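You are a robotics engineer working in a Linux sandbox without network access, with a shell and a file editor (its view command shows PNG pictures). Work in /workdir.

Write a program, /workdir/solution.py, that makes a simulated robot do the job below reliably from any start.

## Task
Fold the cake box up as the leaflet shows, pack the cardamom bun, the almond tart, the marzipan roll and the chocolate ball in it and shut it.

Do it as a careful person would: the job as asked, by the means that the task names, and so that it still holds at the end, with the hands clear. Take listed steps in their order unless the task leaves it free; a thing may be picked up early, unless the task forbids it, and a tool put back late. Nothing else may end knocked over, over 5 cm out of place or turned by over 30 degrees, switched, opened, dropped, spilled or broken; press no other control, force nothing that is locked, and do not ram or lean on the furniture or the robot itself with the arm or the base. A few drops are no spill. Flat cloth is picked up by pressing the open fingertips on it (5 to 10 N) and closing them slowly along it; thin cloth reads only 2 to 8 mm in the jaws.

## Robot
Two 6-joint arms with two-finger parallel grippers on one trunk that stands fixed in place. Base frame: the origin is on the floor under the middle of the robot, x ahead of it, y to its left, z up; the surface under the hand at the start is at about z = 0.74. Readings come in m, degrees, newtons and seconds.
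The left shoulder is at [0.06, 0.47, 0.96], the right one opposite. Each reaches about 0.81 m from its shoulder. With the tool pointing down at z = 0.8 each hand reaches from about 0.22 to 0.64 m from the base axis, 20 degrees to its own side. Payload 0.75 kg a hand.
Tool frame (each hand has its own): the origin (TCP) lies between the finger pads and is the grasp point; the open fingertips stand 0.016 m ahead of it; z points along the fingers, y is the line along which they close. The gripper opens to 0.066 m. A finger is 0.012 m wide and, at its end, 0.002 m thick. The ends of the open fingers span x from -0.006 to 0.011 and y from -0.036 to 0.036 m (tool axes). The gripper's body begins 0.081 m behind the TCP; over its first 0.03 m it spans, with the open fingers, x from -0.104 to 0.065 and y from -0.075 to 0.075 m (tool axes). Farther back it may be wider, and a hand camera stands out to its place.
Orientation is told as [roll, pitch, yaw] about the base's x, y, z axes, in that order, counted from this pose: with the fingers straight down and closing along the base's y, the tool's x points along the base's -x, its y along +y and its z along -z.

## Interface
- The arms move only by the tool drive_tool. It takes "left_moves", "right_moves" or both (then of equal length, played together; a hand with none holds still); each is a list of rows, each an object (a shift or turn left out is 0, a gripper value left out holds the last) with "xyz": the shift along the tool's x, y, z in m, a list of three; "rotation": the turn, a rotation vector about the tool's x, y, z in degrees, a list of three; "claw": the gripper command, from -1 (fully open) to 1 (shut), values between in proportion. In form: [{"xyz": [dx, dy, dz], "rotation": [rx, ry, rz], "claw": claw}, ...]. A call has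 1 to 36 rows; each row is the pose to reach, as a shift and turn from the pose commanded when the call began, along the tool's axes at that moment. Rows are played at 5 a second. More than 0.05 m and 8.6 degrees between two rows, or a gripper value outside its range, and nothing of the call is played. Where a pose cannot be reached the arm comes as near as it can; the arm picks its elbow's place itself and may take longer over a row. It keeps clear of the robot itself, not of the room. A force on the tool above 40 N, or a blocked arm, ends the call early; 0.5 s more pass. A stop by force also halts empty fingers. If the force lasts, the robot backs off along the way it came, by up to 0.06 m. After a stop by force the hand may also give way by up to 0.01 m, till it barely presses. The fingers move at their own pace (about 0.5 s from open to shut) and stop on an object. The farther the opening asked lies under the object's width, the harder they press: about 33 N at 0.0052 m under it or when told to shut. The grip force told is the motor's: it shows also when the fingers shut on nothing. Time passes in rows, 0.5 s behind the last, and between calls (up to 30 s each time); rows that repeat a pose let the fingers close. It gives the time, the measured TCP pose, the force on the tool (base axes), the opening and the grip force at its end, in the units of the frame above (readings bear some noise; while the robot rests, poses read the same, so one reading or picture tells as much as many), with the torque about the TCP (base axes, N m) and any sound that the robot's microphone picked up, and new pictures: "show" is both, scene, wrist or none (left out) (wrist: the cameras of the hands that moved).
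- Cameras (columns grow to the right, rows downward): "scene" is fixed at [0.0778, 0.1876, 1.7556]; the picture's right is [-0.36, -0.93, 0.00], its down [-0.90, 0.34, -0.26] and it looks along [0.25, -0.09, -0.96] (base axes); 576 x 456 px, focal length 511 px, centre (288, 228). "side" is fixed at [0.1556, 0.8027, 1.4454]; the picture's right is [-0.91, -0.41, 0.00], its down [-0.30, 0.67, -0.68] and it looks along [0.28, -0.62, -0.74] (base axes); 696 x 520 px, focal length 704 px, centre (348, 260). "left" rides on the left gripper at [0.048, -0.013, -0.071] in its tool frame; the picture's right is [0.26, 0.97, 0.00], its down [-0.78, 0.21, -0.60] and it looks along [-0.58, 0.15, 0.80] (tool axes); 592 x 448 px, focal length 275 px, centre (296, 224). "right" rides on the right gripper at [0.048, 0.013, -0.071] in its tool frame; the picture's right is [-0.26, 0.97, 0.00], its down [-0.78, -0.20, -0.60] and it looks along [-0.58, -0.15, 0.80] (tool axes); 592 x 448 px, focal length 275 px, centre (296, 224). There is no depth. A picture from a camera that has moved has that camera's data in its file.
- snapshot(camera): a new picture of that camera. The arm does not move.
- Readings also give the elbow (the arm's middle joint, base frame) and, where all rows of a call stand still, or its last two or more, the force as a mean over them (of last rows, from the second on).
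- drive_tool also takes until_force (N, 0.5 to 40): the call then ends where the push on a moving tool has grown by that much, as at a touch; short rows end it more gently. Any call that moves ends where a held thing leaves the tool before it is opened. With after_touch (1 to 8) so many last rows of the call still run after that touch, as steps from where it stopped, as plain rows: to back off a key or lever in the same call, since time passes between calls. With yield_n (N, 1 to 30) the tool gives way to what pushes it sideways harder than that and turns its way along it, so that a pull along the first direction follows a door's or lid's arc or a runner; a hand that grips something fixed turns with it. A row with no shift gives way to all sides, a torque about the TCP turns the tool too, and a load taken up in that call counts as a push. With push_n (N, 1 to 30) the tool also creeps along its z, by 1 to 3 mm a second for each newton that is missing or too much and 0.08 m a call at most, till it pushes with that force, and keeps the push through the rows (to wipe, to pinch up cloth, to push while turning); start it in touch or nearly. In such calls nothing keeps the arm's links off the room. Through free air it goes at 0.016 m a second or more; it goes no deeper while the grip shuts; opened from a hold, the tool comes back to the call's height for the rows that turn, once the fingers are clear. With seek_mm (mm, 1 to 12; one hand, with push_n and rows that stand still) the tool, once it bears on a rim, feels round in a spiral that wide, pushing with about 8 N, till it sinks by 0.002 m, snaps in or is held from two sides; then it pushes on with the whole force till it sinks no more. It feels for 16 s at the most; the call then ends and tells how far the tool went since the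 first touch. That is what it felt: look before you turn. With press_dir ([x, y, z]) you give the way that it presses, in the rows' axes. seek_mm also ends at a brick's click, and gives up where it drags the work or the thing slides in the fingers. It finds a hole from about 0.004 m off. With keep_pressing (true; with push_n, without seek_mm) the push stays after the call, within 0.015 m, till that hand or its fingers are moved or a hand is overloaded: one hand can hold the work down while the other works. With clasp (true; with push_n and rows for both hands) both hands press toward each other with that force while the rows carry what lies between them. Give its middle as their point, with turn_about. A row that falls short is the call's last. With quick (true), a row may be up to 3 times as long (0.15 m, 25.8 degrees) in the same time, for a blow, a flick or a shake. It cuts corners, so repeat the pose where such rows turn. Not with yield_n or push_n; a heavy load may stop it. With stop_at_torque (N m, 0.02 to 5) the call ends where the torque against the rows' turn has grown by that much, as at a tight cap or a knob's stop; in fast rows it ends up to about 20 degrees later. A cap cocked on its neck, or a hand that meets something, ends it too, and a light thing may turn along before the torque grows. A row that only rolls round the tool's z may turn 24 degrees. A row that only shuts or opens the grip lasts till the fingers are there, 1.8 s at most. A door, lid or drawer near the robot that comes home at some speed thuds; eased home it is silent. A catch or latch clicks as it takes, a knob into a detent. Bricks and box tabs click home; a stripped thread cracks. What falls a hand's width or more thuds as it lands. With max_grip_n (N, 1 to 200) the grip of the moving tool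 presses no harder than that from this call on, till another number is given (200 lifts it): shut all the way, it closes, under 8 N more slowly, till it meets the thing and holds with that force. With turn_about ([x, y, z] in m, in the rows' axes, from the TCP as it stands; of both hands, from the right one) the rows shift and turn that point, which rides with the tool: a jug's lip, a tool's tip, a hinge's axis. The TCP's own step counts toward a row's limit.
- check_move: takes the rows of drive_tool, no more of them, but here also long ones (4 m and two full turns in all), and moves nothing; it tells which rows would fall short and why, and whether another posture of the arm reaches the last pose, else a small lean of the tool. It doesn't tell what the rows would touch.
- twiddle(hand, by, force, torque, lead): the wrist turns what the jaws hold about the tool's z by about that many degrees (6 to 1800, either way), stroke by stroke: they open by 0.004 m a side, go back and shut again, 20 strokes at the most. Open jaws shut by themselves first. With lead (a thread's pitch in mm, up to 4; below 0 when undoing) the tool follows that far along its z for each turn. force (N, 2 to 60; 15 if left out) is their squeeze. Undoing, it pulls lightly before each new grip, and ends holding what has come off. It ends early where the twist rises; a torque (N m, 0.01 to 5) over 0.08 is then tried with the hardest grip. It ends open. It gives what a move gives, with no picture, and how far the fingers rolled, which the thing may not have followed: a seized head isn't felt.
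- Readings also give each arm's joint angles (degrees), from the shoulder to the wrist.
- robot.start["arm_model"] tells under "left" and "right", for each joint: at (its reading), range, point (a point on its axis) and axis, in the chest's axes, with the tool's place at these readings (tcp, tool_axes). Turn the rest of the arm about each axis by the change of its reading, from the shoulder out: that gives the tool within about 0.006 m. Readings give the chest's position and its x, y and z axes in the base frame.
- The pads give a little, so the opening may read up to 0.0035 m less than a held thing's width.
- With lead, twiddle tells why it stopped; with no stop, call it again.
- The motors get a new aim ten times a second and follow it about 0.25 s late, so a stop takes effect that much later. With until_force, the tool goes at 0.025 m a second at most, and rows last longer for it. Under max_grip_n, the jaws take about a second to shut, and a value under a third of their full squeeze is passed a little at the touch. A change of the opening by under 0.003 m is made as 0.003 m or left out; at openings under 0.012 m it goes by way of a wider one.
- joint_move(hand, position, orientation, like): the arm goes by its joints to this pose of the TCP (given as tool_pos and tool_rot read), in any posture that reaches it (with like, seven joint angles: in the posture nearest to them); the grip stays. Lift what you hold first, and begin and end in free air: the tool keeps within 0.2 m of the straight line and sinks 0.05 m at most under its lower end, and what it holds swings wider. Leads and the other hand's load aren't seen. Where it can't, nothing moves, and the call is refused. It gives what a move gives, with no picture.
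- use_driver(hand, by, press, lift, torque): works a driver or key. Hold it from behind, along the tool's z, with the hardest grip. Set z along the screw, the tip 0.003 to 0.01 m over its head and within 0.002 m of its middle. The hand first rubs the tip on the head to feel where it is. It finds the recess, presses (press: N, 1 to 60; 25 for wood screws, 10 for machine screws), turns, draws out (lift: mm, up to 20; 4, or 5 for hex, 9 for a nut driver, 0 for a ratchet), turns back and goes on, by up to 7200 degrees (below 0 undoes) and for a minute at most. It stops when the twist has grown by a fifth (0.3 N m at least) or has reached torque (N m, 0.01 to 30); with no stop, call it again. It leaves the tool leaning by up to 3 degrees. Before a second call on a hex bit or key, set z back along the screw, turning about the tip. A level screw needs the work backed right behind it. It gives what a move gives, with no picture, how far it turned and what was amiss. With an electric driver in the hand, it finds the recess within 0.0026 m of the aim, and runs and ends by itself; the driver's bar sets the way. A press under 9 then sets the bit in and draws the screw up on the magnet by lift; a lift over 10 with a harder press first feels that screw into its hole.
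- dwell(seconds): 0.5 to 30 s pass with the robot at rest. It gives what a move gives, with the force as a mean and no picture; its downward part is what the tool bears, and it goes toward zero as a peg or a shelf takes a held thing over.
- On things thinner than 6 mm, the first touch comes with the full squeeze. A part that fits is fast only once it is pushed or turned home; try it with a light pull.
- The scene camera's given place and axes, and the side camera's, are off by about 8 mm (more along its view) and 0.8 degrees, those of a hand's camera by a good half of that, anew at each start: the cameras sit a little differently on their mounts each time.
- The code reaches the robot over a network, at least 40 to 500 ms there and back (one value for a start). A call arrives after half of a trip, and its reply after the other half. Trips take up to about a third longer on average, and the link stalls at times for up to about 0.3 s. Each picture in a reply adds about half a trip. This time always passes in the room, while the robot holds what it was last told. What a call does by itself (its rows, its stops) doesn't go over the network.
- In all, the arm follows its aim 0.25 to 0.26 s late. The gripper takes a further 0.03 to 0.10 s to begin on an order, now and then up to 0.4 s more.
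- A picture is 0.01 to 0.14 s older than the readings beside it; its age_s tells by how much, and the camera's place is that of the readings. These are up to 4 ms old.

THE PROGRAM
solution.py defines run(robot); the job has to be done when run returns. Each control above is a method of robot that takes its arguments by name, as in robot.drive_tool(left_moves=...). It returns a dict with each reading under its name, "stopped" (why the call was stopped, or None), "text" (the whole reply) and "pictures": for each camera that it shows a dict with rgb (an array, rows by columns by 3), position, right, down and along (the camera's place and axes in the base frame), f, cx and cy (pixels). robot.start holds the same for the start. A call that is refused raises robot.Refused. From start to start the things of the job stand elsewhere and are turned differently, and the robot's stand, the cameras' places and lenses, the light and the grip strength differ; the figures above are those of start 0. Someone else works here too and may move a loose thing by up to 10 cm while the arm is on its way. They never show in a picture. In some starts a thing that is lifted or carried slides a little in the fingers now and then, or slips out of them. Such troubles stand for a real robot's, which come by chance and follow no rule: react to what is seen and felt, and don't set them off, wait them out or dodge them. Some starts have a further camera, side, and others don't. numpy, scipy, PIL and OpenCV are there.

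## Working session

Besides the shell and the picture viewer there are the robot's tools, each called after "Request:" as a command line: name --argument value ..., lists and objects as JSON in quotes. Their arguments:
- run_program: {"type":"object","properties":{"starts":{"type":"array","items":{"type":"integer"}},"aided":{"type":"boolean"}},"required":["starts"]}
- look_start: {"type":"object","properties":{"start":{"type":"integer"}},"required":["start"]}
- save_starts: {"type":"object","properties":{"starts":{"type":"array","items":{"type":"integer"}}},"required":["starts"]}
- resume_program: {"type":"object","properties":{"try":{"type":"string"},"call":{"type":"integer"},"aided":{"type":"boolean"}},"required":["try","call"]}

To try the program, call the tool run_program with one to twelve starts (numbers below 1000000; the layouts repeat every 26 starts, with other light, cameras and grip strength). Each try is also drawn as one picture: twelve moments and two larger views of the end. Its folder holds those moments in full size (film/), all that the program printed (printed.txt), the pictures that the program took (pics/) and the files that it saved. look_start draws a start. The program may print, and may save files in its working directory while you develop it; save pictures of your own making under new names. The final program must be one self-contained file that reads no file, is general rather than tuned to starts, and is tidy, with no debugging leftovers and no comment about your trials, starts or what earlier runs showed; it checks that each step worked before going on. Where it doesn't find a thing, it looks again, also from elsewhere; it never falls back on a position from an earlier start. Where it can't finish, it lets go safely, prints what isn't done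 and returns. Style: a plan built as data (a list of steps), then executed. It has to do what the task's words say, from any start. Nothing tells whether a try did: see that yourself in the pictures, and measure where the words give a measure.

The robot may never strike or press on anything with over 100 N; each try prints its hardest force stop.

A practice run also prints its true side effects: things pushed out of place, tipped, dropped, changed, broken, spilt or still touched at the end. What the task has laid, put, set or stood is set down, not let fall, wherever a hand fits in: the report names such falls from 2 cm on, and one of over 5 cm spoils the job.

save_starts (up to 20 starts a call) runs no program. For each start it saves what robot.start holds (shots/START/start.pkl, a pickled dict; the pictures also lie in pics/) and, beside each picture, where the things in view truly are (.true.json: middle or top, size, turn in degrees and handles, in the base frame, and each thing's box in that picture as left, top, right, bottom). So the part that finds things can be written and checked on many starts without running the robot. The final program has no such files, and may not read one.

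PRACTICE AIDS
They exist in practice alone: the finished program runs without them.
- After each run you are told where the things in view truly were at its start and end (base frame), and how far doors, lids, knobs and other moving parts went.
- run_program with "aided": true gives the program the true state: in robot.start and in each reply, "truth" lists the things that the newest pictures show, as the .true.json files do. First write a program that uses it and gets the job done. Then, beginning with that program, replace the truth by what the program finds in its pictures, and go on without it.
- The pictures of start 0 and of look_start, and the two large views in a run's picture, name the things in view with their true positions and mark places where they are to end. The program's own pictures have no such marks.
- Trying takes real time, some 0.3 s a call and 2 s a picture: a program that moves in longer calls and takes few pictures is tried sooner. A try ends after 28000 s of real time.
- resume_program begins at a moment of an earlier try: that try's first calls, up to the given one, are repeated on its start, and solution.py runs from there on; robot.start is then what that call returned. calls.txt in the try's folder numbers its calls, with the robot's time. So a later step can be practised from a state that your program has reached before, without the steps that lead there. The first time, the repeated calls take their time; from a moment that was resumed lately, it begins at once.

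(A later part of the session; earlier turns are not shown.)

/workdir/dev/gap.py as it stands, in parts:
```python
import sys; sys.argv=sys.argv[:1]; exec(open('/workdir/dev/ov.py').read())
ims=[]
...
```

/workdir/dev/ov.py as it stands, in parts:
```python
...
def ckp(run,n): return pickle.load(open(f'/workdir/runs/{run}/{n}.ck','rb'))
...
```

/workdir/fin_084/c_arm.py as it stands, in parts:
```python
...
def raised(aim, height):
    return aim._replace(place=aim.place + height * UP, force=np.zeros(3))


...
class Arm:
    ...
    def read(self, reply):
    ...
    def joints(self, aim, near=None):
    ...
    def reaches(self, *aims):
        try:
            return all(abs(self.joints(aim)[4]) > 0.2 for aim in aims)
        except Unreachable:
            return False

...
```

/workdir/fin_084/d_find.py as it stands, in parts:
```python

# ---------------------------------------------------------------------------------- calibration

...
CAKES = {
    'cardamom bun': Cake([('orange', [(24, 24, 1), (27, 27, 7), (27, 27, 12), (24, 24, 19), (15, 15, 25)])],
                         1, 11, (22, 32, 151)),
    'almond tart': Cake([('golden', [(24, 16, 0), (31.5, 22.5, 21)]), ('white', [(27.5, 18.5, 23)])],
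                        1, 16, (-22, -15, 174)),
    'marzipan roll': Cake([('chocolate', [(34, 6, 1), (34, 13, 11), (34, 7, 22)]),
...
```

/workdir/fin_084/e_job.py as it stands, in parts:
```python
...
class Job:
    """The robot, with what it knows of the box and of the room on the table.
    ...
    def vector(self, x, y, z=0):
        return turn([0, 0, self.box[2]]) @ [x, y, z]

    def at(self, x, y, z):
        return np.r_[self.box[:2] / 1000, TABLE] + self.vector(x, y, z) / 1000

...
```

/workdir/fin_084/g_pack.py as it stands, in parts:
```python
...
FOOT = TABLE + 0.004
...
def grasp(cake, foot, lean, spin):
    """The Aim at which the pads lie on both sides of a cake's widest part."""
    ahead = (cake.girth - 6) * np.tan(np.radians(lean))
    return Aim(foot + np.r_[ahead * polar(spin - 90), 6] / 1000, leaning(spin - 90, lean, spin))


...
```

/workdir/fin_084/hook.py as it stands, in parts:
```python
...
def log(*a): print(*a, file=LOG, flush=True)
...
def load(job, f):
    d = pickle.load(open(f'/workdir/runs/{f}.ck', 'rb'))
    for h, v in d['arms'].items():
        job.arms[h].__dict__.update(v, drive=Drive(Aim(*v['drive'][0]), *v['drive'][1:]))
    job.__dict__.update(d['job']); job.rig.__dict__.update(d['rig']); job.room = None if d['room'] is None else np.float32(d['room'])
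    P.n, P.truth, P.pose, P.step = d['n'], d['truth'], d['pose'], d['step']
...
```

View /workdir/v/a.png

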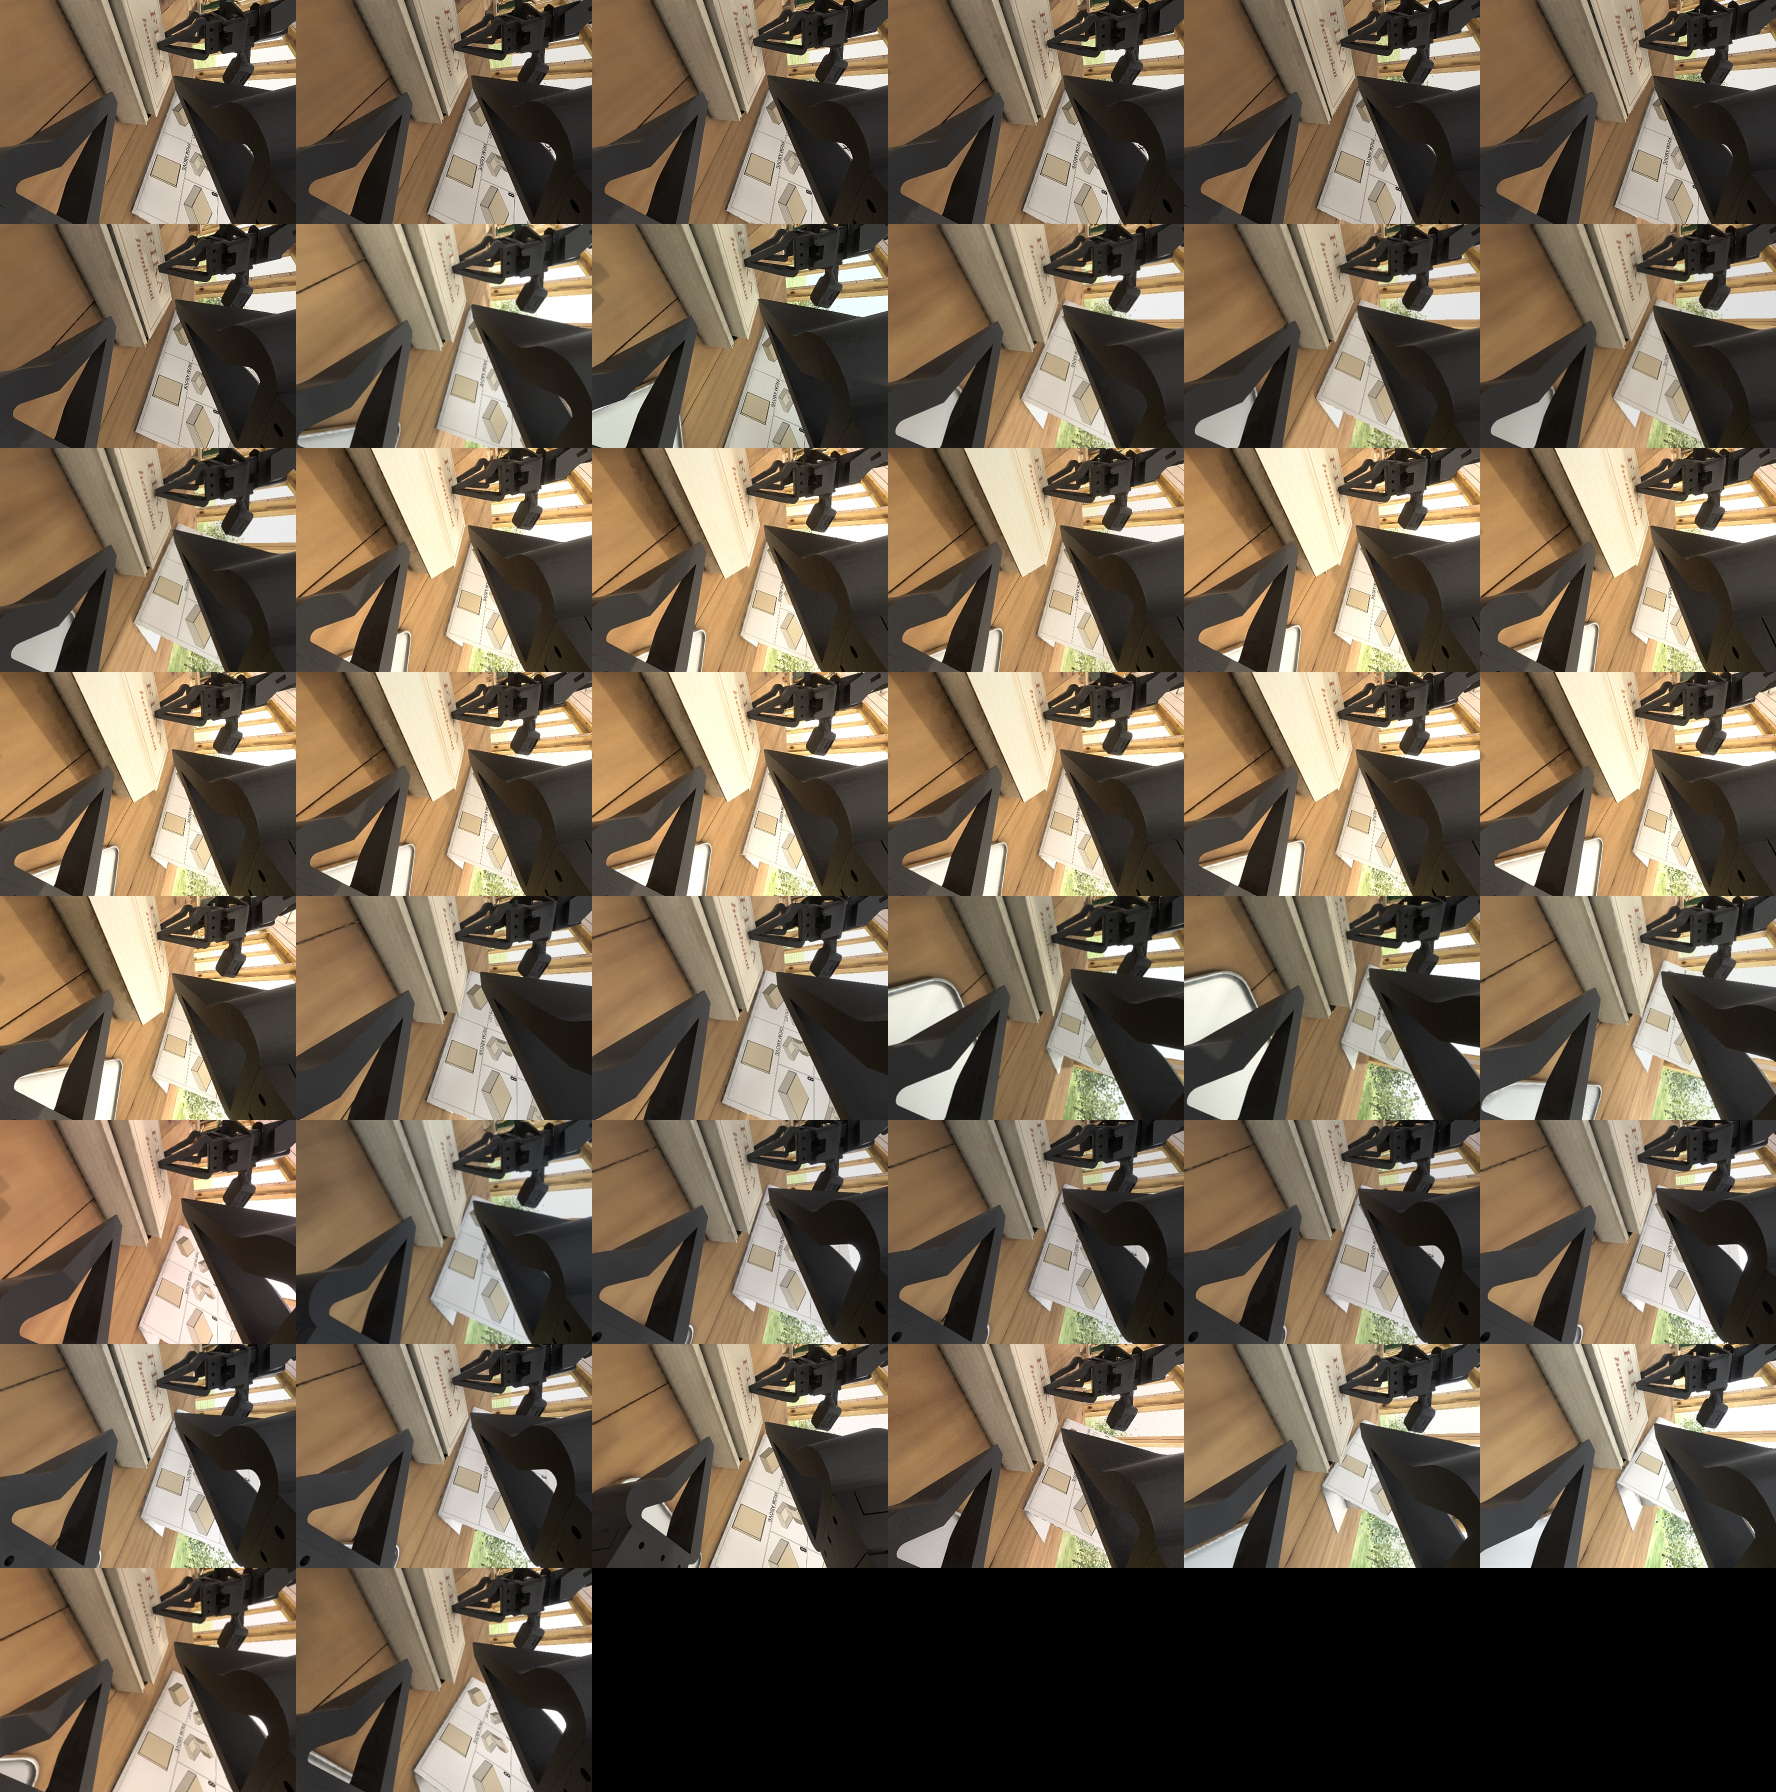

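```bash
cd /workdir && for s in 182 190 196 203; do echo "#### $s"; awk '/=== STEP 14/{p=1} /=== STEP 15/{p=0} p' runs/084_start$s/log.txt | grep -v "FIT\|\['head pan, tilt: [^']*'\]$" | grep "clinch\|^---\|^===\|heard\|roll_front<\|STOP" | cut -c1-150 | tail -n +4 | head -30; done; echo; awk '/=== STEP 14/{p=1} /=== STEP 15/{p=0} p' runs/084_start194/log.txt | grep "roll_front<" | grep " r " | cut -c1-150 | head -12
python3 - <<'EOF'
import pickle,glob,os
for D in sorted(glob.glob('/workdir/runs/08[34]_*')):
    L=open(D+'/log.txt').read(); 
    if '=== STEP 15' not in L: continue
    n=int(L.split('=== STEP 15')[1].split('\n')[0].split()[-2]); ck=pickle.load(open(f'{D}/{n}.ck','rb'))
    print(os.path.basename(D),ck['rig']['clicks'],[ck['truth']['cake box '+k]['now'] for k in ('front wall','wall top','inner wall')],round(sum(ck['truth']['cake box '+k]['now'] for k in ('front wall','wall top','inner wall')),1))
print(ck['truth']['cake box inner wall'])
EOF
```

```text
#### 182
  1777 roll_front<lock_front r 1556.2 [-25.3 -160.4 41.6] e -0.0 0.7 -2.5 / -0.4 0.1 0.6 ff 0 0 0 F 2 3 5 b 0 w 0.0 24.3
  1779 roll_front<lock_front r 1560.6 [-30.7 -68.6 70.7] e -5.4 -3.3 -6.4 / -1.1 0.5 0.3 ff -0 3 -3 F -8 -22 5 b -3 w 0.0 24.5
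  1781 roll_front<lock_front r 1562.8 [-30.7 -52.7 63.4] e -5.1 -0.4 -0.5 / -0.7 -0.3 1.4 ff -0 0 -4 F -7 -12 8 b 2 w 30.7 2.1
  1783 roll_front<lock_front r 1565.1 [-25.8 -45.5 39.3] e -0.3 -4.8 -4.9 / -1.5 -0.1 0.5 ff 0 -0 -4 F -8 -16 7 b -1 w 39.1 0.7
  1785 roll_front<lock_front r 1567.3 [-24.9 -51.3 11.7] e 0.5 -5.9 -7.3 / -1.5 -0.3 0.2 ff 0 -0 -6 F -7 -16 6 b -2 w 33.1 1.5
  1787 roll_front<lock_front r 1568.9 [-25.3 -51.9 12.9] e -0.1 -0.7 -4.0 / -0.4 0.1 -0.1 ff 0 0 0 F -7 -20 2 b -6 w 29.6 1.0
  1789 roll_front<lock_front r 1570.6 [-25.6 -55.1 13.1] e -0.3 1.3 -3.9 / -0.0 -0.1 0.0 ff 0 0 0 F 9 25 0 b 11 w 22.3 12.6
  1791 roll_front<lock_front r 1572.2 [-25.7 -60.0 13.4] e -0.4 1.5 -3.6 / 0.2 -0.1 0.1 ff 0 0 0 F 9 24 -3 b 8 w 17.1 14.9
  1793 clinch<roll_front r 1573.8 [-25.8 -68.2 13.7] e -0.5 0.6 -3.3 / -0.1 -0.1 0.1 ff 0 0 0 F 9 25 -5 b 6 w 8.4 21.9
  1795 clinch<roll_front r 1575.5 [-25.7 -68.2 13.7] e -0.4 0.6 -3.3 / -0.1 -0.2 0.1 ff 0 0 0 F 8 23 -5 b 5 w 8.4 22.6
  1797 build<clinch r 1576.7 [-25.5 -68.3 13.5] e -0.2 0.5 0.8 / 0.1 -0.4 0.5 ff 0 0 -16 F 5 15 21 b 28 w 8.4 22.3
  1799 build<clinch r 1577.8 [-25.5 -68.2 13.2] e -0.2 0.6 0.5 / 0.2 -0.4 0.5 ff 0 0 -11 F 0 4 17 b 20 w 8.4 21.9
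  1801 build<clinch r 1578.8 [-25.3 -68.4 13.2] e 0.0 0.4 0.5 / 0.2 -0.5 0.5 ff 0 0 -14 F 3 11 19 b 25 w 8.4 22.5
  1805 clinch<roll_front r 1581.7 [-25.5 -68.6 13.3] e -0.2 0.2 -3.7 / -0.0 -0.2 0.5 ff 0 0 0 F 4 13 -10 b -6 w 8.4 22.4
  1807 clinch<roll_front r 1583.4 [-25.6 -68.8 13.5] e -0.3 0.0 -3.5 / -0.1 -0.2 0.5 ff 0 0 0 F 4 12 -10 b -7 w 8.4 22.0
  1809 build<clinch r 1584.6 [-25.4 -68.7 13.0] e -0.0 0.1 0.5 / 0.1 -0.5 0.6 ff 0 0 -19 F 1 10 24 b 29 w 8.4 22.6
  1813 clinch<roll_front r 1587.5 [-25.6 -68.9 13.3] e -0.3 -0.1 -3.7 / -0.0 -0.3 0.5 ff 0 0 0 F 2 9 -10 b -5 w 8.4 21.8
  1815 clinch<roll_front r 1589.1 [-25.6 -69.0 13.6] e -0.2 -0.2 -3.4 / -0.1 -0.3 0.5 ff 0 0 0 F 2 9 -9 b -4 w 8.4 22.5
  1817 build<clinch r 1590.4 [-25.5 -68.9 12.6] e -0.2 -0.1 -0.0 / -0.1 -0.3 0.5 ff 0 0 -16 F -7 -10 21 b 15 w 8.4 22.4
  1819 build<clinch r 1591.4 [-25.4 -68.9 12.2] e -0.0 -0.1 -0.4 / -0.1 -0.4 0.6 ff 0 0 -22 F 3 17 27 b 30 w 8.4 22.4
  1821 build<clinch r 1592.5 [-25.4 -68.9 12.1] e -0.0 -0.1 -0.5 / -0.1 -0.4 0.6 ff 0 0 -17 F -2 2 21 b 19 w 8.4 22.5
  1823 build<clinch r 1593.5 [-25.3 -68.9 12.1] e 0.1 -0.1 -0.5 / -0.1 -0.4 0.6 ff 0 0 -19 F 1 9 24 b 25 w 8.4 22.5
--- find 1840 t1619 331 109 -5 d 1.1 -5.3 -1.5 fw90(-38) iw179(-72) f58 rs90 rfe90(-4) rbe81 rw93(-4) ls90 lfe90(-4) lbe66 lw91 
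--- survey<look_at_roll 1844 t1623 331 109 -5 d 5.2 -1.3 -0.1 fw90 iw179(-72) f58 rs90 rfe90(-4) rbe81 rw93(-5) ls90 lfe90(-4) lbe66 lw91 
--- survey<look_at_roll 1863 t1646 331 109 -5 d 4.7 -1.6 -0.2 fw90 iw179(+12) f58 rs90 rfe90(-4) rbe81 rw93(-5) ls90 lfe90(-4) lbe66 lw91 
  1876 clinch<lock_front r 1662.4 [-26.3 -72.2 12.5] e -0.2 -3.4 -4.4 / -0.9 -0.1 0.4 ff 0 0 0 F -4 -12 -4 b -10 w 8.4 31.4
  1878 clinch<lock_front r 1664.1 [-26.1 -71.2 12.9] e 0.1 -2.5 -4.0 / -0.7 -0.2 0.3 ff 0 0 0 F 3 8 -3 b -1 w 8.7 13.5
  1880 build<clinch r 1665.6 [-25.3 -71.3 7.0] e 0.8 -2.7 -5.0 / -0.8 -0.4 0.4 ff 0 0 -16 F -3 -6 19 b 14 w 9.0 12.0
  1882 build<clinch r 1666.8 [-24.7 -71.4 3.0] e 1.4 -2.9 -9.0 / -0.7 -0.7 0.5 ff 0 0 -22 F 3 12 20 b 19 w 9.0 12.3
  1884 build<clinch r 1667.9 [-24.7 -71.6 2.9] e 1.4 -2.9 -9.1 / -0.7 -0.7 0.5 ff 0 0 -25 F -1 2 22 b 18 w 8.7 11.7
#### 190
--- carry<roll_front 2227 t1897 333 110 -5 d 1.5 1.3 0.0 fw46 iw17 f60 rs89 rfe86 rbe80 rw92 ls88 lfe85 lbe82 lw94 
  2242 roll_front<lock_front r 1916.6 [-25.0 -161.3 41.4] e -1.1 -0.8 -4.1 / -0.7 -0.2 0.2 ff 0 0 0 F 2 2 3 b -2 w 0.0 24.0
  2244 roll_front<lock_front r 1921.1 [-30.8 -67.7 71.0] e -6.9 -2.4 -6.1 / -1.2 0.6 0.5 ff -0 3 -3 F -5 -18 6 b -0 w 0.0 23.4
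  2246 roll_front<lock_front r 1923.3 [-30.0 -50.9 66.3] e -5.8 1.4 2.3 / -0.3 -0.3 1.0 ff -0 0 -4 F -6 -8 10 b 5 w 30.7 2.1
  2248 roll_front<lock_front r 1925.6 [-26.6 -44.5 39.0] e -2.5 -3.9 -5.3 / -1.2 0.3 0.5 ff 0 -0 -4 F -6 -15 6 b -1 w 39.4 0.1
  2250 roll_front<lock_front r 1927.8 [-26.8 -50.8 10.5] e -2.8 -5.7 -8.5 / -1.6 0.5 0.4 ff 0 -0 -6 F -5 -16 4 b -4 w 33.6 1.2
  2252 roll_front<lock_front r 1929.5 [-27.0 -52.0 14.3] e -3.0 -0.5 -2.6 / -0.3 0.4 0.2 ff 0 0 0 F -7 -19 3 b -6 w 29.1 1.5
  2254 roll_front<lock_front r 1931.1 [-27.4 -55.6 14.0] e -3.5 0.4 -2.9 / -0.2 0.3 0.3 ff 0 0 0 F -3 -6 -3 b -3 w 23.0 15.0
  2256 roll_front<lock_front r 1932.9 [-27.4 -56.5 14.0] e -3.4 2.4 -2.9 / -0.2 0.3 0.2 ff 0 0 0 F 5 20 -3 b 6 w 22.1 18.8
  2258 clinch<roll_front r 1934.6 [-26.6 -69.7 15.1] e -2.6 -0.9 -1.9 / -0.5 0.3 0.4 ff 0 0 0 F 3 12 -4 b 2 w 8.3 22.4
  2260 clinch<roll_front r 1936.2 [-26.5 -69.7 15.1] e -2.5 -0.9 -1.9 / -0.5 0.3 0.4 ff 0 0 0 F 2 12 -5 b 1 w 8.3 23.0
  2262 build<clinch r 1937.4 [-26.2 -69.7 15.1] e -2.3 -0.9 1.0 / -0.2 1.0 0.3 ff 0 0 -16 F -5 -14 22 b 18 w 8.3 22.5
TEXT 2264 ['head pan, tilt: [-4.3, 60.7]', 'heard: click, click']
  2264 build<clinch r 1938.4 [-26.3 -69.7 13.5] e -2.4 -0.8 -0.6 / -0.0 1.3 0.1 ff 0 0 -20 F 6 15 23 b 28 w 8.3 22.7
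--- survey<look_at_roll 2278 t1958 335 109 -5 d 1.7 1.5 -0.2 fw90 iw179 f60 rs90 rfe90 rbe80 rw92 ls90 lfe90 lbe82 lw94 
=== end None 2278 t1958 335 109 -5 d 1.7 1.5 -0.2 fw90 iw179 f60 rs90 rfe90 rbe80 rw92 ls90 lfe90 lbe82 lw94 
#### 196
--- carry<roll_front 1530 t1435 330 117 -5 d 4.8 -3.7 -0.3 fw45 iw16 f61 rs88 rfe85 rbe80 rw92 ls87 lfe84 lbe81 lw95(-3) 
  1545 roll_front<lock_front r 1456.0 [-24.1 -162.5 41.2] e -0.4 -0.1 -1.3 / -0.2 -0.2 -0.1 ff 0 0 0 F 2 3 4 b -1 w 0.0 25.4
  1547 roll_front<lock_front r 1460.6 [-29.5 -67.6 70.3] e -5.8 -2.3 -6.7 / -0.9 0.8 0.7 ff -0 3 -3 F -9 -23 6 b -2 w 0.0 25.9
  1549 roll_front<lock_front r 1462.9 [-29.0 -54.3 60.4] e -5.1 -1.8 -3.2 / -1.1 -0.2 1.2 ff 0 0 -4 F -7 -13 5 b -1 w 30.2 1.6
  1551 roll_front<lock_front r 1465.3 [-24.7 -46.0 37.8] e -0.8 -5.1 -6.4 / -1.6 -0.1 0.7 ff 0 -0 -4 F -7 -17 5 b -2 w 38.9 0.5
  1553 roll_front<lock_front r 1467.7 [-24.4 -50.5 9.3] e -0.6 -6.3 -9.7 / -1.4 0.2 0.4 ff 0 -0 -6 F -7 -19 6 b -3 w 35.3 0.8
  1555 roll_front<lock_front r 1469.4 [-25.7 -51.2 13.2] e -1.9 0.0 -3.6 / -0.6 0.4 0.4 ff 0 0 0 F -8 -21 1 b -8 w 29.5 1.7
  1557 roll_front<lock_front r 1471.2 [-25.9 -53.9 13.6] e -2.1 2.3 -3.4 / 0.3 -0.0 0.5 ff 0 0 0 F 8 27 0 b 11 w 22.7 13.5
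  1559 roll_front<lock_front r 1473.0 [-25.6 -58.7 14.0] e -1.9 2.3 -3.0 / 0.2 0.2 0.6 ff 0 0 0 F 8 24 -3 b 7 w 18.0 16.7
  1561 clinch<roll_front r 1474.7 [-25.4 -67.8 14.1] e -1.7 1.0 -2.9 / 0.0 0.2 0.6 ff 0 0 0 F 7 25 -2 b 8 w 8.3 28.6
  1563 clinch<roll_front r 1476.5 [-25.4 -67.8 14.1] e -1.7 0.9 -2.9 / 0.0 0.2 0.6 ff 0 0 0 F 3 11 -5 b 1 w 8.6 14.6
TEXT 1565 ['heard: click, click']
  1565 build<clinch r 1478.3 [-25.1 -67.8 12.7] e -1.4 0.9 -0.4 / 0.2 0.1 0.7 ff 0 0 -16 F 3 14 18 b 24 w 8.6 13.2
--- survey<look_at_roll 1579 t1500 332 117 -5 d 4.6 -3.5 -0.4 fw90 iw179 f61 rs90 rfe90 rbe80 rw92 ls89 lfe84(+6) lbe81 lw95(-4) 
=== end None 1579 t1500 332 117 -5 d 4.6 -3.5 -0.4 fw90 iw179 f61 rs90 rfe90 rbe80 rw92 ls89 lfe84(+6) lbe81 lw95(-4) 
#### 203
  1542 roll_front<lock_front r 1443.3 [-24.3 -156.7 46.5] e -0.8 1.5 -2.0 / -0.5 -0.1 0.1 ff 0 0 0 F 3 1 7 b 1 w 0.0 19.5
  1544 roll_front<lock_front r 1447.7 [-31.6 -66.4 74.0] e -8.1 -1.1 -3.1 / -0.5 0.3 0.7 ff -0 3 -3 F -7 -20 5 b -2 w 0.0 19.8
  1546 roll_front<lock_front r 1450.1 [-30.7 -52.2 63.5] e -6.8 -0.0 -0.4 / -0.7 -0.2 1.5 ff -0 0 -4 F -7 -13 7 b 1 w 30.9 1.6
  1548 roll_front<lock_front r 1452.5 [-27.4 -44.6 39.9] e -3.7 -4.1 -4.5 / -1.0 -0.2 0.6 ff 0 -0 -4 F -7 -16 7 b -1 w 39.6 0.8
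  1550 roll_front<lock_front r 1454.9 [-28.0 -48.5 12.2] e -4.4 -3.6 -6.9 / -1.3 0.2 0.4 ff 0 -0 -6 F -6 -19 5 b -4 w 34.2 1.4
  1552 roll_front<lock_front r 1456.6 [-29.0 -50.3 15.8] e -5.5 0.8 -1.1 / -0.5 0.3 0.1 ff 0 0 0 F -8 -19 2 b -7 w 29.7 1.3
  1554 roll_front<lock_front r 1458.4 [-28.8 -54.4 15.6] e -5.3 1.6 -1.3 / -0.3 0.1 0.2 ff 0 0 0 F 7 24 -1 b 9 w 22.9 14.0
  1556 roll_front<lock_front r 1460.2 [-29.0 -56.7 15.7] e -5.5 3.0 -1.4 / 0.1 -0.0 0.3 ff 0 0 0 F 6 22 -5 b 4 w 20.6 16.9
  1558 clinch<roll_front r 1462.0 [-28.7 -60.0 15.6] e -5.2 4.4 -1.4 / 0.3 0.1 0.4 ff 0 0 0 F 6 18 -7 b 2 w 17.3 17.1
  1560 clinch<roll_front r 1463.8 [-28.6 -60.5 15.6] e -5.1 4.1 -1.4 / 0.3 0.1 0.3 ff 0 0 0 F 7 28 -5 b 6 w 16.9 13.0
  1562 build<clinch r 1465.0 [-28.6 -61.1 15.7] e -5.1 3.6 1.0 / 0.6 0.2 0.3 ff 0 0 -16 F 6 19 19 b 27 w 16.6 11.2
  1564 build<clinch r 1466.1 [-28.6 -61.2 15.6] e -5.1 3.7 1.0 / 0.7 0.3 0.3 ff 0 0 -12 F 5 17 17 b 24 w 16.3 10.6
  1568 clinch<roll_front r 1469.3 [-28.5 -68.6 15.7] e -5.1 0.2 -1.3 / -0.2 0.3 0.6 ff 0 0 0 F 2 9 -5 b 1 w 8.4 22.6
  1570 clinch<roll_front r 1471.1 [-28.4 -68.7 15.8] e -4.9 0.1 -1.2 / -0.2 0.3 0.6 ff 0 0 0 F -4 -2 -7 b -6 w 8.5 15.3
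TEXT 1572 ['heard: click, click']
  1572 build<clinch r 1472.5 [-28.3 -68.3 14.9] e -4.8 0.3 0.1 / -0.1 0.4 0.5 ff 0 0 -19 F -6 -11 21 b 16 w 8.7 15.5
--- survey<look_at_roll 1586 t1493 331 109 -5 d 5.8 0.9 0.2 fw90 iw179 f54 rs90 rfe90 rbe81 rw95 ls90 lfe90 lbe84 lw93 
=== end None 1586 t1493 331 109 -5 d 5.8 0.9 0.2 fw90 iw179 f54 rs90 rfe90 rbe81 rw95 ls90 lfe90 lbe84 lw93 

  1373 roll_front<lock_front r 1459.3 [-23.0 -162.6 38.8] e 0.2 0.4 -3.0 / -0.5 -0.0 0.2 ff 0 0 0 F 1 1 6 b 0 w 0.0 16.3
  1375 roll_front<lock_front r 1464.3 [-29.2 -67.2 72.4] e -6.0 -1.9 -4.6 / -0.5 0.3 0.4 ff -0 3 -3 F -7 -20 5 b -3 w 0.0 16.7
  1377 roll_front<lock_front r 1466.9 [-28.8 -52.2 62.2] e -5.2 0.2 -1.7 / -0.3 -0.5 1.2 ff -0 0 -4 F -7 -12 8 b 2 w 30.7 2.1
  1379 roll_front<lock_front r 1469.5 [-24.4 -44.2 40.0] e -1.0 -3.6 -4.4 / -0.9 0.1 0.5 ff 0 -0 -4 F -7 -16 6 b -1 w 39.6 0.6
  1381 roll_front<lock_front r 1472.1 [-24.7 -49.3 10.6] e -1.4 -4.5 -8.4 / -1.4 0.5 0.3 ff 0 -0 -6 F -6 -17 6 b -2 w 34.3 1.1
  1383 roll_front<lock_front r 1474.1 [-25.1 -49.4 14.7] e -1.8 1.7 -2.2 / -0.2 0.4 0.3 ff 0 0 0 F -6 -19 3 b -6 w 29.8 1.2
  1385 roll_front<lock_front r 1476.2 [-25.3 -52.4 15.0] e -2.0 3.7 -2.1 / 0.7 0.0 0.4 ff 0 0 0 F 8 30 0 b 12 w 22.8 11.9
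  1387 roll_front<lock_front r 1478.2 [-25.5 -58.0 15.0] e -2.2 3.5 -2.1 / 0.7 0.3 0.5 ff 0 0 0 F 8 30 -2 b 10 w 17.0 14.9
083_start157 2 [89.6, 80.0, 99.1] 268.7
083_start158 2 [89.5, 81.3, 97.9] 268.7
083_start160 2 [89.6, 80.0, 99.1] 268.7
083_start161 2 [89.6, 80.4, 98.8] 268.8
083_start163 2 [89.5, 80.3, 98.8] 268.6
083_start167 2 [89.5, 80.2, 98.9] 268.6
083_start171 2 [89.5, 86.3, 92.9] 268.7
083_start175 2 [89.5, 80.8, 98.3] 268.6
083_start179 2 [89.5, 81.1, 98.0] 268.6
083_start181 2 [89.6, 80.1, 99.0] 268.7
084_start182 0 [89.5, 90.1, 89.1] 268.7
084_start185 2 [89.6, 80.4, 98.7] 268.7
084_start190 2 [89.5, 80.4, 98.7] 268.6
084_start191 2 [89.6, 80.0, 99.1] 268.7
084_start194 0 [89.5, 86.2, 93.0] 268.7
084_start195 2 [89.5, 80.7, 98.4] 268.6
084_start196 2 [89.5, 80.4, 98.8] 268.7
084_start200 2 [89.6, 79.9, 99.2] 268.7
084_start203 2 [89.6, 80.0, 99.1] 268.7
084_start206 2 [89.6, 80.0, 99.1] 268.7
{'name': 'cake box inner wall', 'centre': [0.327, 0.042, 0.77], 'handles': [[0.327, 0.043, 0.751]], 'moves': 'turns', 'axis': [-1.0, 0.09, 0.0], 'pivot': [0.327, 0.042, 0.796], 'now': 99.1, 'shut_open': [90.0, 0.0]}
```

```bash
cd /workdir && python3 - <<'EOF'
import pickle,glob,os
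for D,lo in (('runs/084_start182',1760),('runs/084_start194',1400),('runs/083_start171',1200),('runs/084_start190',2230)):
    print(D)
    for n in sorted(int(os.path.basename(f)[:-3]) for f in glob.glob(D+'/*.ck')):
        ck=pickle.load(open(f'{D}/{n}.ck','rb'))
        if n>lo and ck['truth'].get('cake box front wall',{'now':0})['now']>80: print(' ',n,ck['step'],ck['rig']['clicks'],[ck['truth']['cake box '+k]['now'] for k in ('front wall','wall top','inner wall')],end=';')
    print()
EOF
sed -n '1793,1804p' runs/084_start182/calls.txt; sed -n '1389,1398p' runs/084_start194/calls.txt; grep -h "heard" runs/08*/log.txt | grep -o "heard: [a-z, ]*" | sort | uniq -c
```

```text
runs/084_start182
  1844 14 0 [89.6, 80.3, 98.9];  1863 14 0 [89.5, 88.1, 91.1];  1937 14 0 [89.5, 89.0, 90.3];  2009 14 0 [89.5, 88.3, 90.9];  2081 14 0 [89.5, 91.3, 88.0];  2141 15 0 [89.5, 90.1, 89.1];  2156 15 0 [89.5, 90.1, 89.1];  2193 16 0 [89.5, 90.1, 89.1];  2228 16 0 [89.5, 90.1, 89.1];  2253 16 0 [89.5, 90.1, 89.1];  2255 17 0 [89.5, 90.1, 89.1];  2290 18 0 [89.5, 90.1, 89.1];  2322 19 0 [89.5, 90.1, 89.1];  2354 20 0 [89.5, 90.1, 89.1];  2386 21 0 [89.5, 90.1, 89.1];  2450 22 0 [89.5, 89.9, 89.1];
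runs/084_start194
  1431 14 0 [89.5, 82.3, 96.9];  1450 14 0 [89.5, 87.3, 91.9];  1523 14 0 [89.5, 87.5, 91.8];  1587 14 0 [89.5, 86.4, 92.8];  1657 14 0 [89.5, 86.6, 92.6];  1731 15 0 [89.5, 86.2, 93.0];  1766 16 0 [89.5, 86.2, 93.0];  1801 16 0 [89.5, 86.2, 93.0];  1815 16 0 [89.5, 86.2, 93.0];  1817 17 0 [89.5, 86.2, 93.0];  1850 18 0 [89.5, 86.2, 93.0];  1882 19 0 [89.5, 86.2, 93.0];  1914 20 0 [89.5, 86.2, 93.0];  1946 21 0 [89.5, 86.2, 93.0];  2048 21 0 [89.5, 86.0, 93.2];  2113 21 0 [89.5, 90.6, 89.5];  2178 21 0 [89.5, 90.9, 89.3];  2245 22 0 [89.5, 90.1, 89.3];
runs/083_start171
  1930 14 0 [89.6, 76.8, 102.3];  1949 15 2 [89.5, 86.3, 92.9];  1984 16 2 [89.5, 86.3, 92.9];  2017 16 2 [89.5, 86.3, 92.9];  2031 16 2 [89.5, 86.3, 92.9];  2033 17 2 [89.5, 86.3, 92.9];  2214 18 2 [89.5, 86.3, 92.9];
runs/084_start190
  2278 15 2 [89.5, 80.4, 98.7];  2313 16 2 [89.5, 80.5, 98.7];  2348 16 2 [89.5, 80.5, 98.7];  2362 16 2 [89.5, 80.5, 98.7];  2364 17 2 [89.5, 80.5, 98.7];  2397 18 2 [89.5, 80.5, 98.7];  2438 19 2 [89.5, 80.5, 98.7];  2468 20 2 [89.5, 80.5, 98.7];  2500 21 2 [89.5, 80.5, 98.6];  2566 21 2 [89.5, 84.5, 98.6];  2582 21 2 [89.5, 88.0, 98.6];  2598 21 2 [89.5, 88.3, 98.6];  2614 22 2 [89.5, 90.4, 98.6];
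1793 1573.8 s drive_tool
1794 1573.9 s check_move
1795 1575.5 s drive_tool
1796 1575.5 s check_move
1797 1576.7 s drive_tool
1798 1576.8 s check_move
1799 1577.8 s drive_tool
1800 1577.8 s check_move
1801 1578.8 s drive_tool
1802 1578.9 s check_move
1803 1580.1 s drive_tool
1804 1580.2 s check_move
1389 1480.7 s drive_tool
1390 1480.9 s check_move
1391 1482.7 s drive_tool
1392 1482.9 s check_move
1393 1484.0 s drive_tool
1394 1484.3 s check_move
1395 1485.7 s drive_tool
1396 1486.0 s check_move
1397 1487.7 s drive_tool
1398 1488.0 s check_move
     22 heard: click, click
```

```bash
cd /workdir && cat fin/t_dry.py; sed -n '/^Cake = /,$p' fin/d_find.py | head -40; cat > dev/pk.py <<'EOF'
import sys; sys.argv=sys.argv[:1]; exec(open('/workdir/dev/ov.py').read())
ck=ckp('084_start191',1893)
class A(Arm):
    def __init__(s): s.hand='right'; s.calibration=ck['arms']['right']['calibration']; s.bias=np.zeros(6)
arm=A(); job=Job.__new__(Job); job.box=ck['job']['box']; cake=CAKES['cardamom bun']; place=np.array([.301,-.332,FOOT])
put=lambda lean: grasp(cake, job.at(*cake.slot[:2], 3.5), lean, cake.slot[2] + job.box[2])
lean = next((lean for lean in range(20, 36, 3) if arm.reaches(put(lean), raised(put(lean), 0.075))), 36)
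print(lean,np.degrees(arm.joints(put(lean))).round())
gate = put(lean)._replace(place=put(lean).place - job.vector(0, cake.slot[1] + 135) / 1000); print(np.degrees(arm.joints(raised(gate,.043))).round())
for s in range(0,360,15):
    try: q=arm.joints(grasp(cake,place,lean,s)); print(s,np.degrees(q).round(), np.abs(q-arm.joints(put(lean)))[3:].sum().round(2))
    except Failed: print(s,'x')
EOF
python3 dev/pk.py
```

```text
"dry run of the final program on a perfect arm with faked sight: python3 fin/t_dry.py x y yaw"
import os,sys,tempfile,numpy as np
src=''.join(open(f'/workdir/fin/{n}.py').read() for n in ('a_geom','b_box','c_arm','d_find','e_job','f_fold','g_pack','hook'))
os.chdir(tempfile.mkdtemp()); G={'__name__':'solution'}; exec(compile(src,'solution.py','exec'),G); g=type('g',(),G)
X=[float(v) for v in sys.argv[1:4]] or [380,140,0]
class Fake:
    def __init__(s):
        s.t=0; s.w={'left':.066,'right':.066}; s.q={}; s.cmd={}; s.seen=set()
        for h,p in (('left',[.3185,.1558,1.03]),('right',[.389,-.15,.98])):
            s.q[h]=G['inverse'](h,np.array(p),G['DOWNWARD'],np.array([0,0,1.4,0,1.5,0])); s.cmd[h]=G['forward'](h,s.q[h])
        s.start=s.rd(); s.start['pictures']={c:{'rgb':np.zeros((4,4,3),'u1')} for c in ('scene','left','right')}
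    def rd(s):
        r={'time_s':round(s.t,1),'text':'','stopped':None}
        for h in s.q:
            q=s.q[h]
            if G['JOB']: q=G['JOB'].arms[h].drive.q if s.use is None or h not in s.use else s.use[h]
            p,R=G['forward'](h,q); q=np.degrees(q*G['JOINT_SIGN'][h])
            r.update({h+'_tool_pos':p,h+'_tool_rot':G['Rotation'].from_matrix(R@G['DOWNWARD'].T).as_euler('xyz',degrees=True),h+'_joint angles':[q[0],q[1],0,*q[2:]],
                      h+'_ft_force':[0,0,-G['JOB'].arms[h].drive.aim.force[2] if G['JOB'] else 0],h+'_ft_torque':[0,0,0],h+'_width':s.w[h],h+'_finger_force':3*bool(s.w[h]>0 and s.held)})
        return r
    use=None; held=0
    def drive_tool(s,**k):
        rows=sys._getframe(2).f_locals['rows']; src=sys._getframe(2).f_locals['source']; s.use={h:d.q for h,d in rows[src[-1]].items()}
        for row in rows[:src[-1]+1]:
            for h,d in row.items():
                q=np.degrees(d.q); p=d.aim.place
                m=[n for n,c in (('q2',q[1]>67),('q5',abs(q[4])<10),('q4',abs(q[3])>130),('q6',abs(q[5])>168),('q3',q[2]<22),('plate',p[0]<(.275 if d.aim.force[2]<-5 else .245) and p[2]<.9)) if c]
                key=(h,tuple(m),G['P'].step)
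                if m and key not in s.seen: s.seen.add(key); G['log']('--- NEAR',m,h,np.round(p,3),np.round(q))
        for h in ('left','right'):
            assert len(k.get(h+'_moves',[]))<=36
            last=np.zeros(3),np.eye(3)
            for row in k.get(h+'_moves',[]):
                now=np.array(row['xyz']),G['turn'](row['rotation']); assert G['steps_between'](last,now,.05,8.6)==1; last=now
                if 'claw' in row: s.w[h]=max((1-row['claw'])*.033,s.held if h=='right' else .001)
        s.t+=.2*len(k.get('left_moves') or k.get('right_moves'))+.9; r=s.rd(); s.use=None; return r
    def check_move(s,**k): s.t+=.2; return {'text':''}
    def dwell(s,seconds): s.t+=seconds; return s.rd()
F=Fake(); G['Rig'].picture=lambda s,c:type('P',(),dict(camera=c))
def fit_box(p,state,free=(),shift=0,spin=0): return G['Fit'](state.copy(),None,.9,None)
G['_fit_box']=fit_box; G['bare_share']=lambda *a:0
def cal(job):
    job.box[:3]=X; job.park('left','right'); state=job.box.copy()
    for hand,views in G['CALIBRATION_VIEWS'].items():
        job.box[:3]=np.clip(state[:3],(330,100,-10),(400,200 if hand=='left' else 150,10))
        for v in views:
            with G['suppress'](G['Unreachable']): job.travel(hand,job.aim(*v,66))
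        job.park(hand)
    job.box=state; job.room=np.full(G['GRID'].shape[:2],100,'f4')
G['PLAN'][0]=G['PLAN'][0]._replace(act=cal); S=G['SLOT']
def after(n,f):
    o=G[n]
    def w(job,*a,**k): o(job,*a,**k); f(job,*a,**k)
    G[n]=w
    for i,s in enumerate(G['PLAN']):
        if s.act is o: G['PLAN'][i]=s._replace(act=w)
def setv(job,**k):
    for n,v in k.items(): job.box[S[n.replace('_',' ')]]=v
after('pinch_up',lambda j,h,*a:setv(j,**{h.name:12}))
after('lever_up',lambda j,h,*a:setv(j,**{h.name:j.angle(h.name)+24}))
after('fold_over',lambda j,h,*a:setv(j,**{h.name:89}))
after('swing_ear',lambda j,s,e:setv(j,**{f'{s} {e} ear':80,f'{s} side':76}))
after('wedge_front',lambda j,*a:setv(j,front_wall=42,inner_wall=16))
after('flatten_ears',lambda j,*a:setv(j,left_back_ear=88,right_back_ear=88))
after('press_ridge',lambda j:setattr(j.rig,'clicks',2)); _b=G['Bearing'].build
def bb(s,row,done=bool):
    if sys._getframe(1).f_code.co_name=='clinch': G['CL']=G.get('CL',0)+1; s.rig.clicks=2*(G['CL']>3)
    _b(s,row,done)
G['Bearing'].build=bb
after('carry',lambda j,goal,side='right':setv(j,**{side+' side':min(88 if j.angle(side+" side")>73 else 66,j.angle(side+" side")+14)}))
TR=np.array([float(v) for v in sys.argv[4:6]] or [.40,-.22])
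def find_cake(p,cake,near,reach):
    F.held=2*G['half_sizes'](cake)[1]/1000
    return G['Sighting'](.8,near if reach<50 else np.r_[TR,.744],float(sys.argv[6]) if len(sys.argv)>6 else 30.)
G['_find_cake']=find_cake
_arc=G['Rig'].arc
def arc(s,hand,a,b):
    arm=s.arms[hand]; f=arm.joints(a,arm.drive.q); new=arm.joints(b)
    try: old=arm.joints(b,f)
    except G['Failed']: old=new*0
    if np.abs(old-new).max()>.1 or abs(new[3])>1.5: G['log']('--- NEAR branch',G['P'].step,hand,np.degrees(f).round(),np.degrees(old).round(),np.degrees(new).round())
    return _arc(s,hand,a,b)
G['Rig'].arc=arc
G['run'](F)
print(''.join(l for l in open('log.txt') if l.startswith(('--- FAILED','--- NEAR','=== CRASH','Trace','  File','    ')) or 'Error' in l or l.startswith('=== STEP') and '-v' in os.environ.get('V','')),end='')
print('dry',round(F.t),'s',G['P'].n,'calls',os.getcwd())
Cake = namedtuple('Cake', 'layers corners girth slot')
CAKES = {
    'cardamom bun': Cake([('orange', [(24, 24, 1), (27, 27, 7), (27, 27, 12), (24, 24, 19), (15, 15, 25)])],
                         1, 11, (22, 32, 151)),
    'almond tart': Cake([('golden', [(24, 16, 0), (31.5, 22.5, 21)]), ('white', [(27.5, 18.5, 23)])],
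                        1, 16, (-22, -15, 174)),
    'marzipan roll': Cake([('chocolate', [(34, 6, 1), (34, 13, 11), (34, 7, 22)]),
                           ('green', [(18, 6, 1), (18, 13, 11), (18, 7, 22)])], 0.2, 11, (50, -14, 155)),
    'chocolate ball': Cake([('cocoa', [(10, 10, 2), (16, 16, 8), (17.5, 17.5, 14), (15, 15, 22), (8, 8, 28)])],
                           1, 14, (-46, 38, 205))}
Sighting = namedtuple('Sighting', 'match place yaw')


def half_sizes(cake):
    return np.max(cake.layers[0][1], 0)[:2]


def draw_cake(cake, yaw, eye, cell, size):
    """A top view of a cake's layers (1, 2) and of a band round them (-1), from an eye so many mm from its foot."""
    circle = polar(np.arange(0, 360, 15)).T
    circle, labels = np.sign(circle) * np.abs(circle) ** cake.corners, np.zeros((size, size), 'u1')
    for i, (_, rings) in enumerate(cake.layers, 1):
        points = np.vstack([np.c_[circle * ring[:2], np.full(len(circle), ring[2])] for ring in rings])
        points = points @ turn([0, 0, yaw]).T
        points = eye + (points - eye) * (eye[2] - cake.girth) / (eye[2] - points[:, 2:])
        corners = np.round((points[:, 1::-1] / cell + size // 2) * 16).astype('i4')
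        cv2.fillConvexPoly(labels, cv2.convexHull(corners), i, shift=4)
    wider = cv2.dilate(labels, cv2.getStructuringElement(cv2.MORPH_ELLIPSE, (2 * round(6 / cell) + 1,) * 2))
    return np.where(labels > 0, labels, -1 * (wider > 0))


def likeness(view, colour):
    tint, leeway = TINTS[colour]
    off = np.linalg.norm(((view[..., 1:] + 2) / (view[..., :1] + 2) - tint) / leeway, axis=2)
    return np.nan_to_num(np.clip(2 - off, 0, 1)).astype('f4')


def find_cake(picture, cake, near, reach):
    """The best sighting of a cake whose foot is within reach (mm) of near."""
    def share(image, mask):Traceback (most recent call last):
  File "/workdir/dev/pk.py", line 5, in <module>
    arm=A(); job=Job.__new__(Job); job.box=ck['job']['box']; cake=CAKES['cardamom bun']; place=np.array([.301,-.332,FOOT])
                 ^^^
NameError: name 'Job' is not defined
```

```bash
cd /workdir && sed -i "s#^ck=ckp#[exec(open(f'/workdir/fin/{n}.py').read(),globals()) for n in ('c_arm','d_find','e_job','f_fold','g_pack')]\nck=ckp#" dev/pk.py && python3 dev/pk.py; awk '/=== STEP 17/{p=1} p' runs/084_start191/log.txt | grep -v "FIT\|\['head pan, tilt: [^']*'\]$" | sed -n '/^  1973/,/FAILED 1995/p' | cut -c1-170; python3 - <<'EOF'
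import glob,re
for f in sorted(glob.glob('/workdir/runs/08[234]*/log.txt')):
    for l in open(f):
        if l.startswith('CAKE') and ' scene ' in l and 'bun' in l: print(f[14:26],l.split()[7:9],end='; ')
EOF
```

```text
29 [65. 69. 35. -6. 49. 14.]
[58. 33. 98. -3. 21.  7.]
0 [ 44.  27. 123. -25.  55. 155.] 2.9
15 [ 47.  25. 127. -33.  50. 150.] 2.86
30 [ 49.  23. 133. -42.  44. 147.] 3.0
45 [ 50.  21. 138. -53.  38. 145.] 3.27
60 [ 50.  19. 143. -68.  32. 145.] 3.65
75 [ 48.  17. 148. -88.  27. 150.] 4.17
90 [  44.   15.  153. -115.   23.  159.] 4.86
105 [ 38.  15. 155.  33. -19. -10.] 2.28
120 [ 29.  14. 156.   0. -18.   1.] 1.5
135 [ 21.  15. 155. -33. -19.  13.] 1.68
150 [  15.   15.  152.  115.   23. -156.] 5.52
165 [  11.   17.  148.   88.   27. -147.] 4.84
180 [   9.   19.  143.   68.   33. -143.] 4.32
195 [   9.   21.  138.   53.   39. -142.] 3.94
210 [  10.   23.  132.   42.   45. -144.] 3.68
225 [  12.   25.  127.   33.   50. -148.] 3.55
240 [  15.   27.  123.   26.   55. -153.] 3.59
255 [  18.   29.  119.   19.   60. -159.] 3.64
270 [  22.   30.  116.   12.   63. -165.] 3.7
285 [  26.   31.  114.    6.   65. -172.] 3.74
300 x
315 [ 34.  31. 114.  -6.  65. 174.] 3.07
330 [ 37.  30. 116. -12.  63. 167.] 3.01
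345 [ 41.  29. 119. -18.  59. 161.] 2.96
  1973 set_down<pack r 2135.9 [-2.0 -450.0 69.9] e 0.7 5.4 -42.6 / 0.8 -0.8 0.8 ff 0 0 0 F -0 0 -12 b -8 w 63.8 0.2
  1975 travel<park r 2140.3 [4.8 -465.4 185.8] e -2.4 4.8 -54.2 / 1.1 2.1 1.1 ff 0 0 0 F 1 1 -9 b 2 w 63.8 0.1
  1977 travel<look l 2142.8 [-39.2 152.7 227.0] e 0.8 2.7 -3.0 / 0.4 0.2 0.3 ff 0 0 0 F -9 6 -2 b -5 w 65.8 0.1
--- survey<run 1979 t2143 339 119 -6 d 1.1 0.3 0.2 fw90 iw179 bw41 l5 f59 rs90 rfe90 rbe96 rw92 ls90 lfe90 lbe95 lw88 
  1981 travel<park l 2146.1 [-69.4 297.4 242.1] e 0.5 1.9 2.1 / 0.2 -0.2 -0.2 ff 0 0 0 F 11 -2 2 b 4 w 65.8 0.1
  1983 travel<overlook r 2152.6 [3.2 -395.1 158.1] e 0.5 7.7 -19.0 / 2.4 -1.3 1.3 ff 0 0 0 F 6 3 2 b 7 w 63.8 0.1
CAKE 1984 bun right 170 match 0.78 296 -330 0 err 2.0 -1.5 22.0 local -1 -450 17 tilt 0
  1988 travel<pack r 2162.2 [6.3 -441.9 15.1] e 3.3 8.2 -39.9 / -1.0 3.6 0.6 ff 0 0 0 F 1 1 6 b -3 w 63.8 0.2
CAKE 1989 bun right 24 match 0.75 295 -329 0 err 1.0 -0.5 22.0 local -1 -450 17 tilt 0
  1992 pack<run r 2164.7 [-15.4 -410.4 12.9] e -18.0 39.2 -19.1 / 8.0 6.5 5.1 ff 0 0 0 F -1 0 10 b -1 w 63.8 0.0
SHORT right hand would fall short: row 2, 3, 4, 5, 6, 7 (row 2: the arm would meet the robot's body; short by 0.02 m and 6.0 degrees; no clear posture reaches the last po
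--- FAILED 1993 Unreachable the right hand would fall short play<pack<run<run<<module>
SHORT right hand would fall short: row 2, 3, 4, 5, 6, 15, 16 (row 2: the arm would meet the robot's body; short by 0.013 m and 4.0 degrees; another posture of the arm rea
--- FAILED 1994 Unreachable the right hand would fall short play<<genexpr><ease<let_go<run
SHORT right hand would fall short: row 2, 3, 4, 5 (row 2: the arm would meet the robot's body; short by 0.013 m and 4.0 degrees; another posture of the arm reaches the la
--- FAILED 1995 Unreachable the right hand would fall short play<<genexpr><ease<let_go<run
082_start136 ['450', '-174']; 082_start138 ['338', '-184']; 082_start142 ['429', '-267']; 082_start143 ['375', '-103']; 083_start157 ['404', '-356']; 083_start158 ['406', '-214']; 083_start160 ['424', '-246']; 083_start161 ['411', '-105']; 083_start163 ['402', '-117']; 083_start167 ['484', '-105']; 083_start171 ['393', '-299']; 083_start175 ['369', '-298']; 083_start179 ['415', '-102']; 083_start181 ['488', '-264']; 084_start182 ['485', '-104']; 084_start185 ['398', '-229']; 084_start190 ['334', '-179']; 084_start191 ['298', '-332']; 084_start194 ['432', '-267']; 084_start195 ['378', '-104']; 084_start196 ['409', '-112']; 084_start200 ['445', '-239']; 084_start203 ['333', '-265']; 084_start206 ['449', '-154']; 
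```

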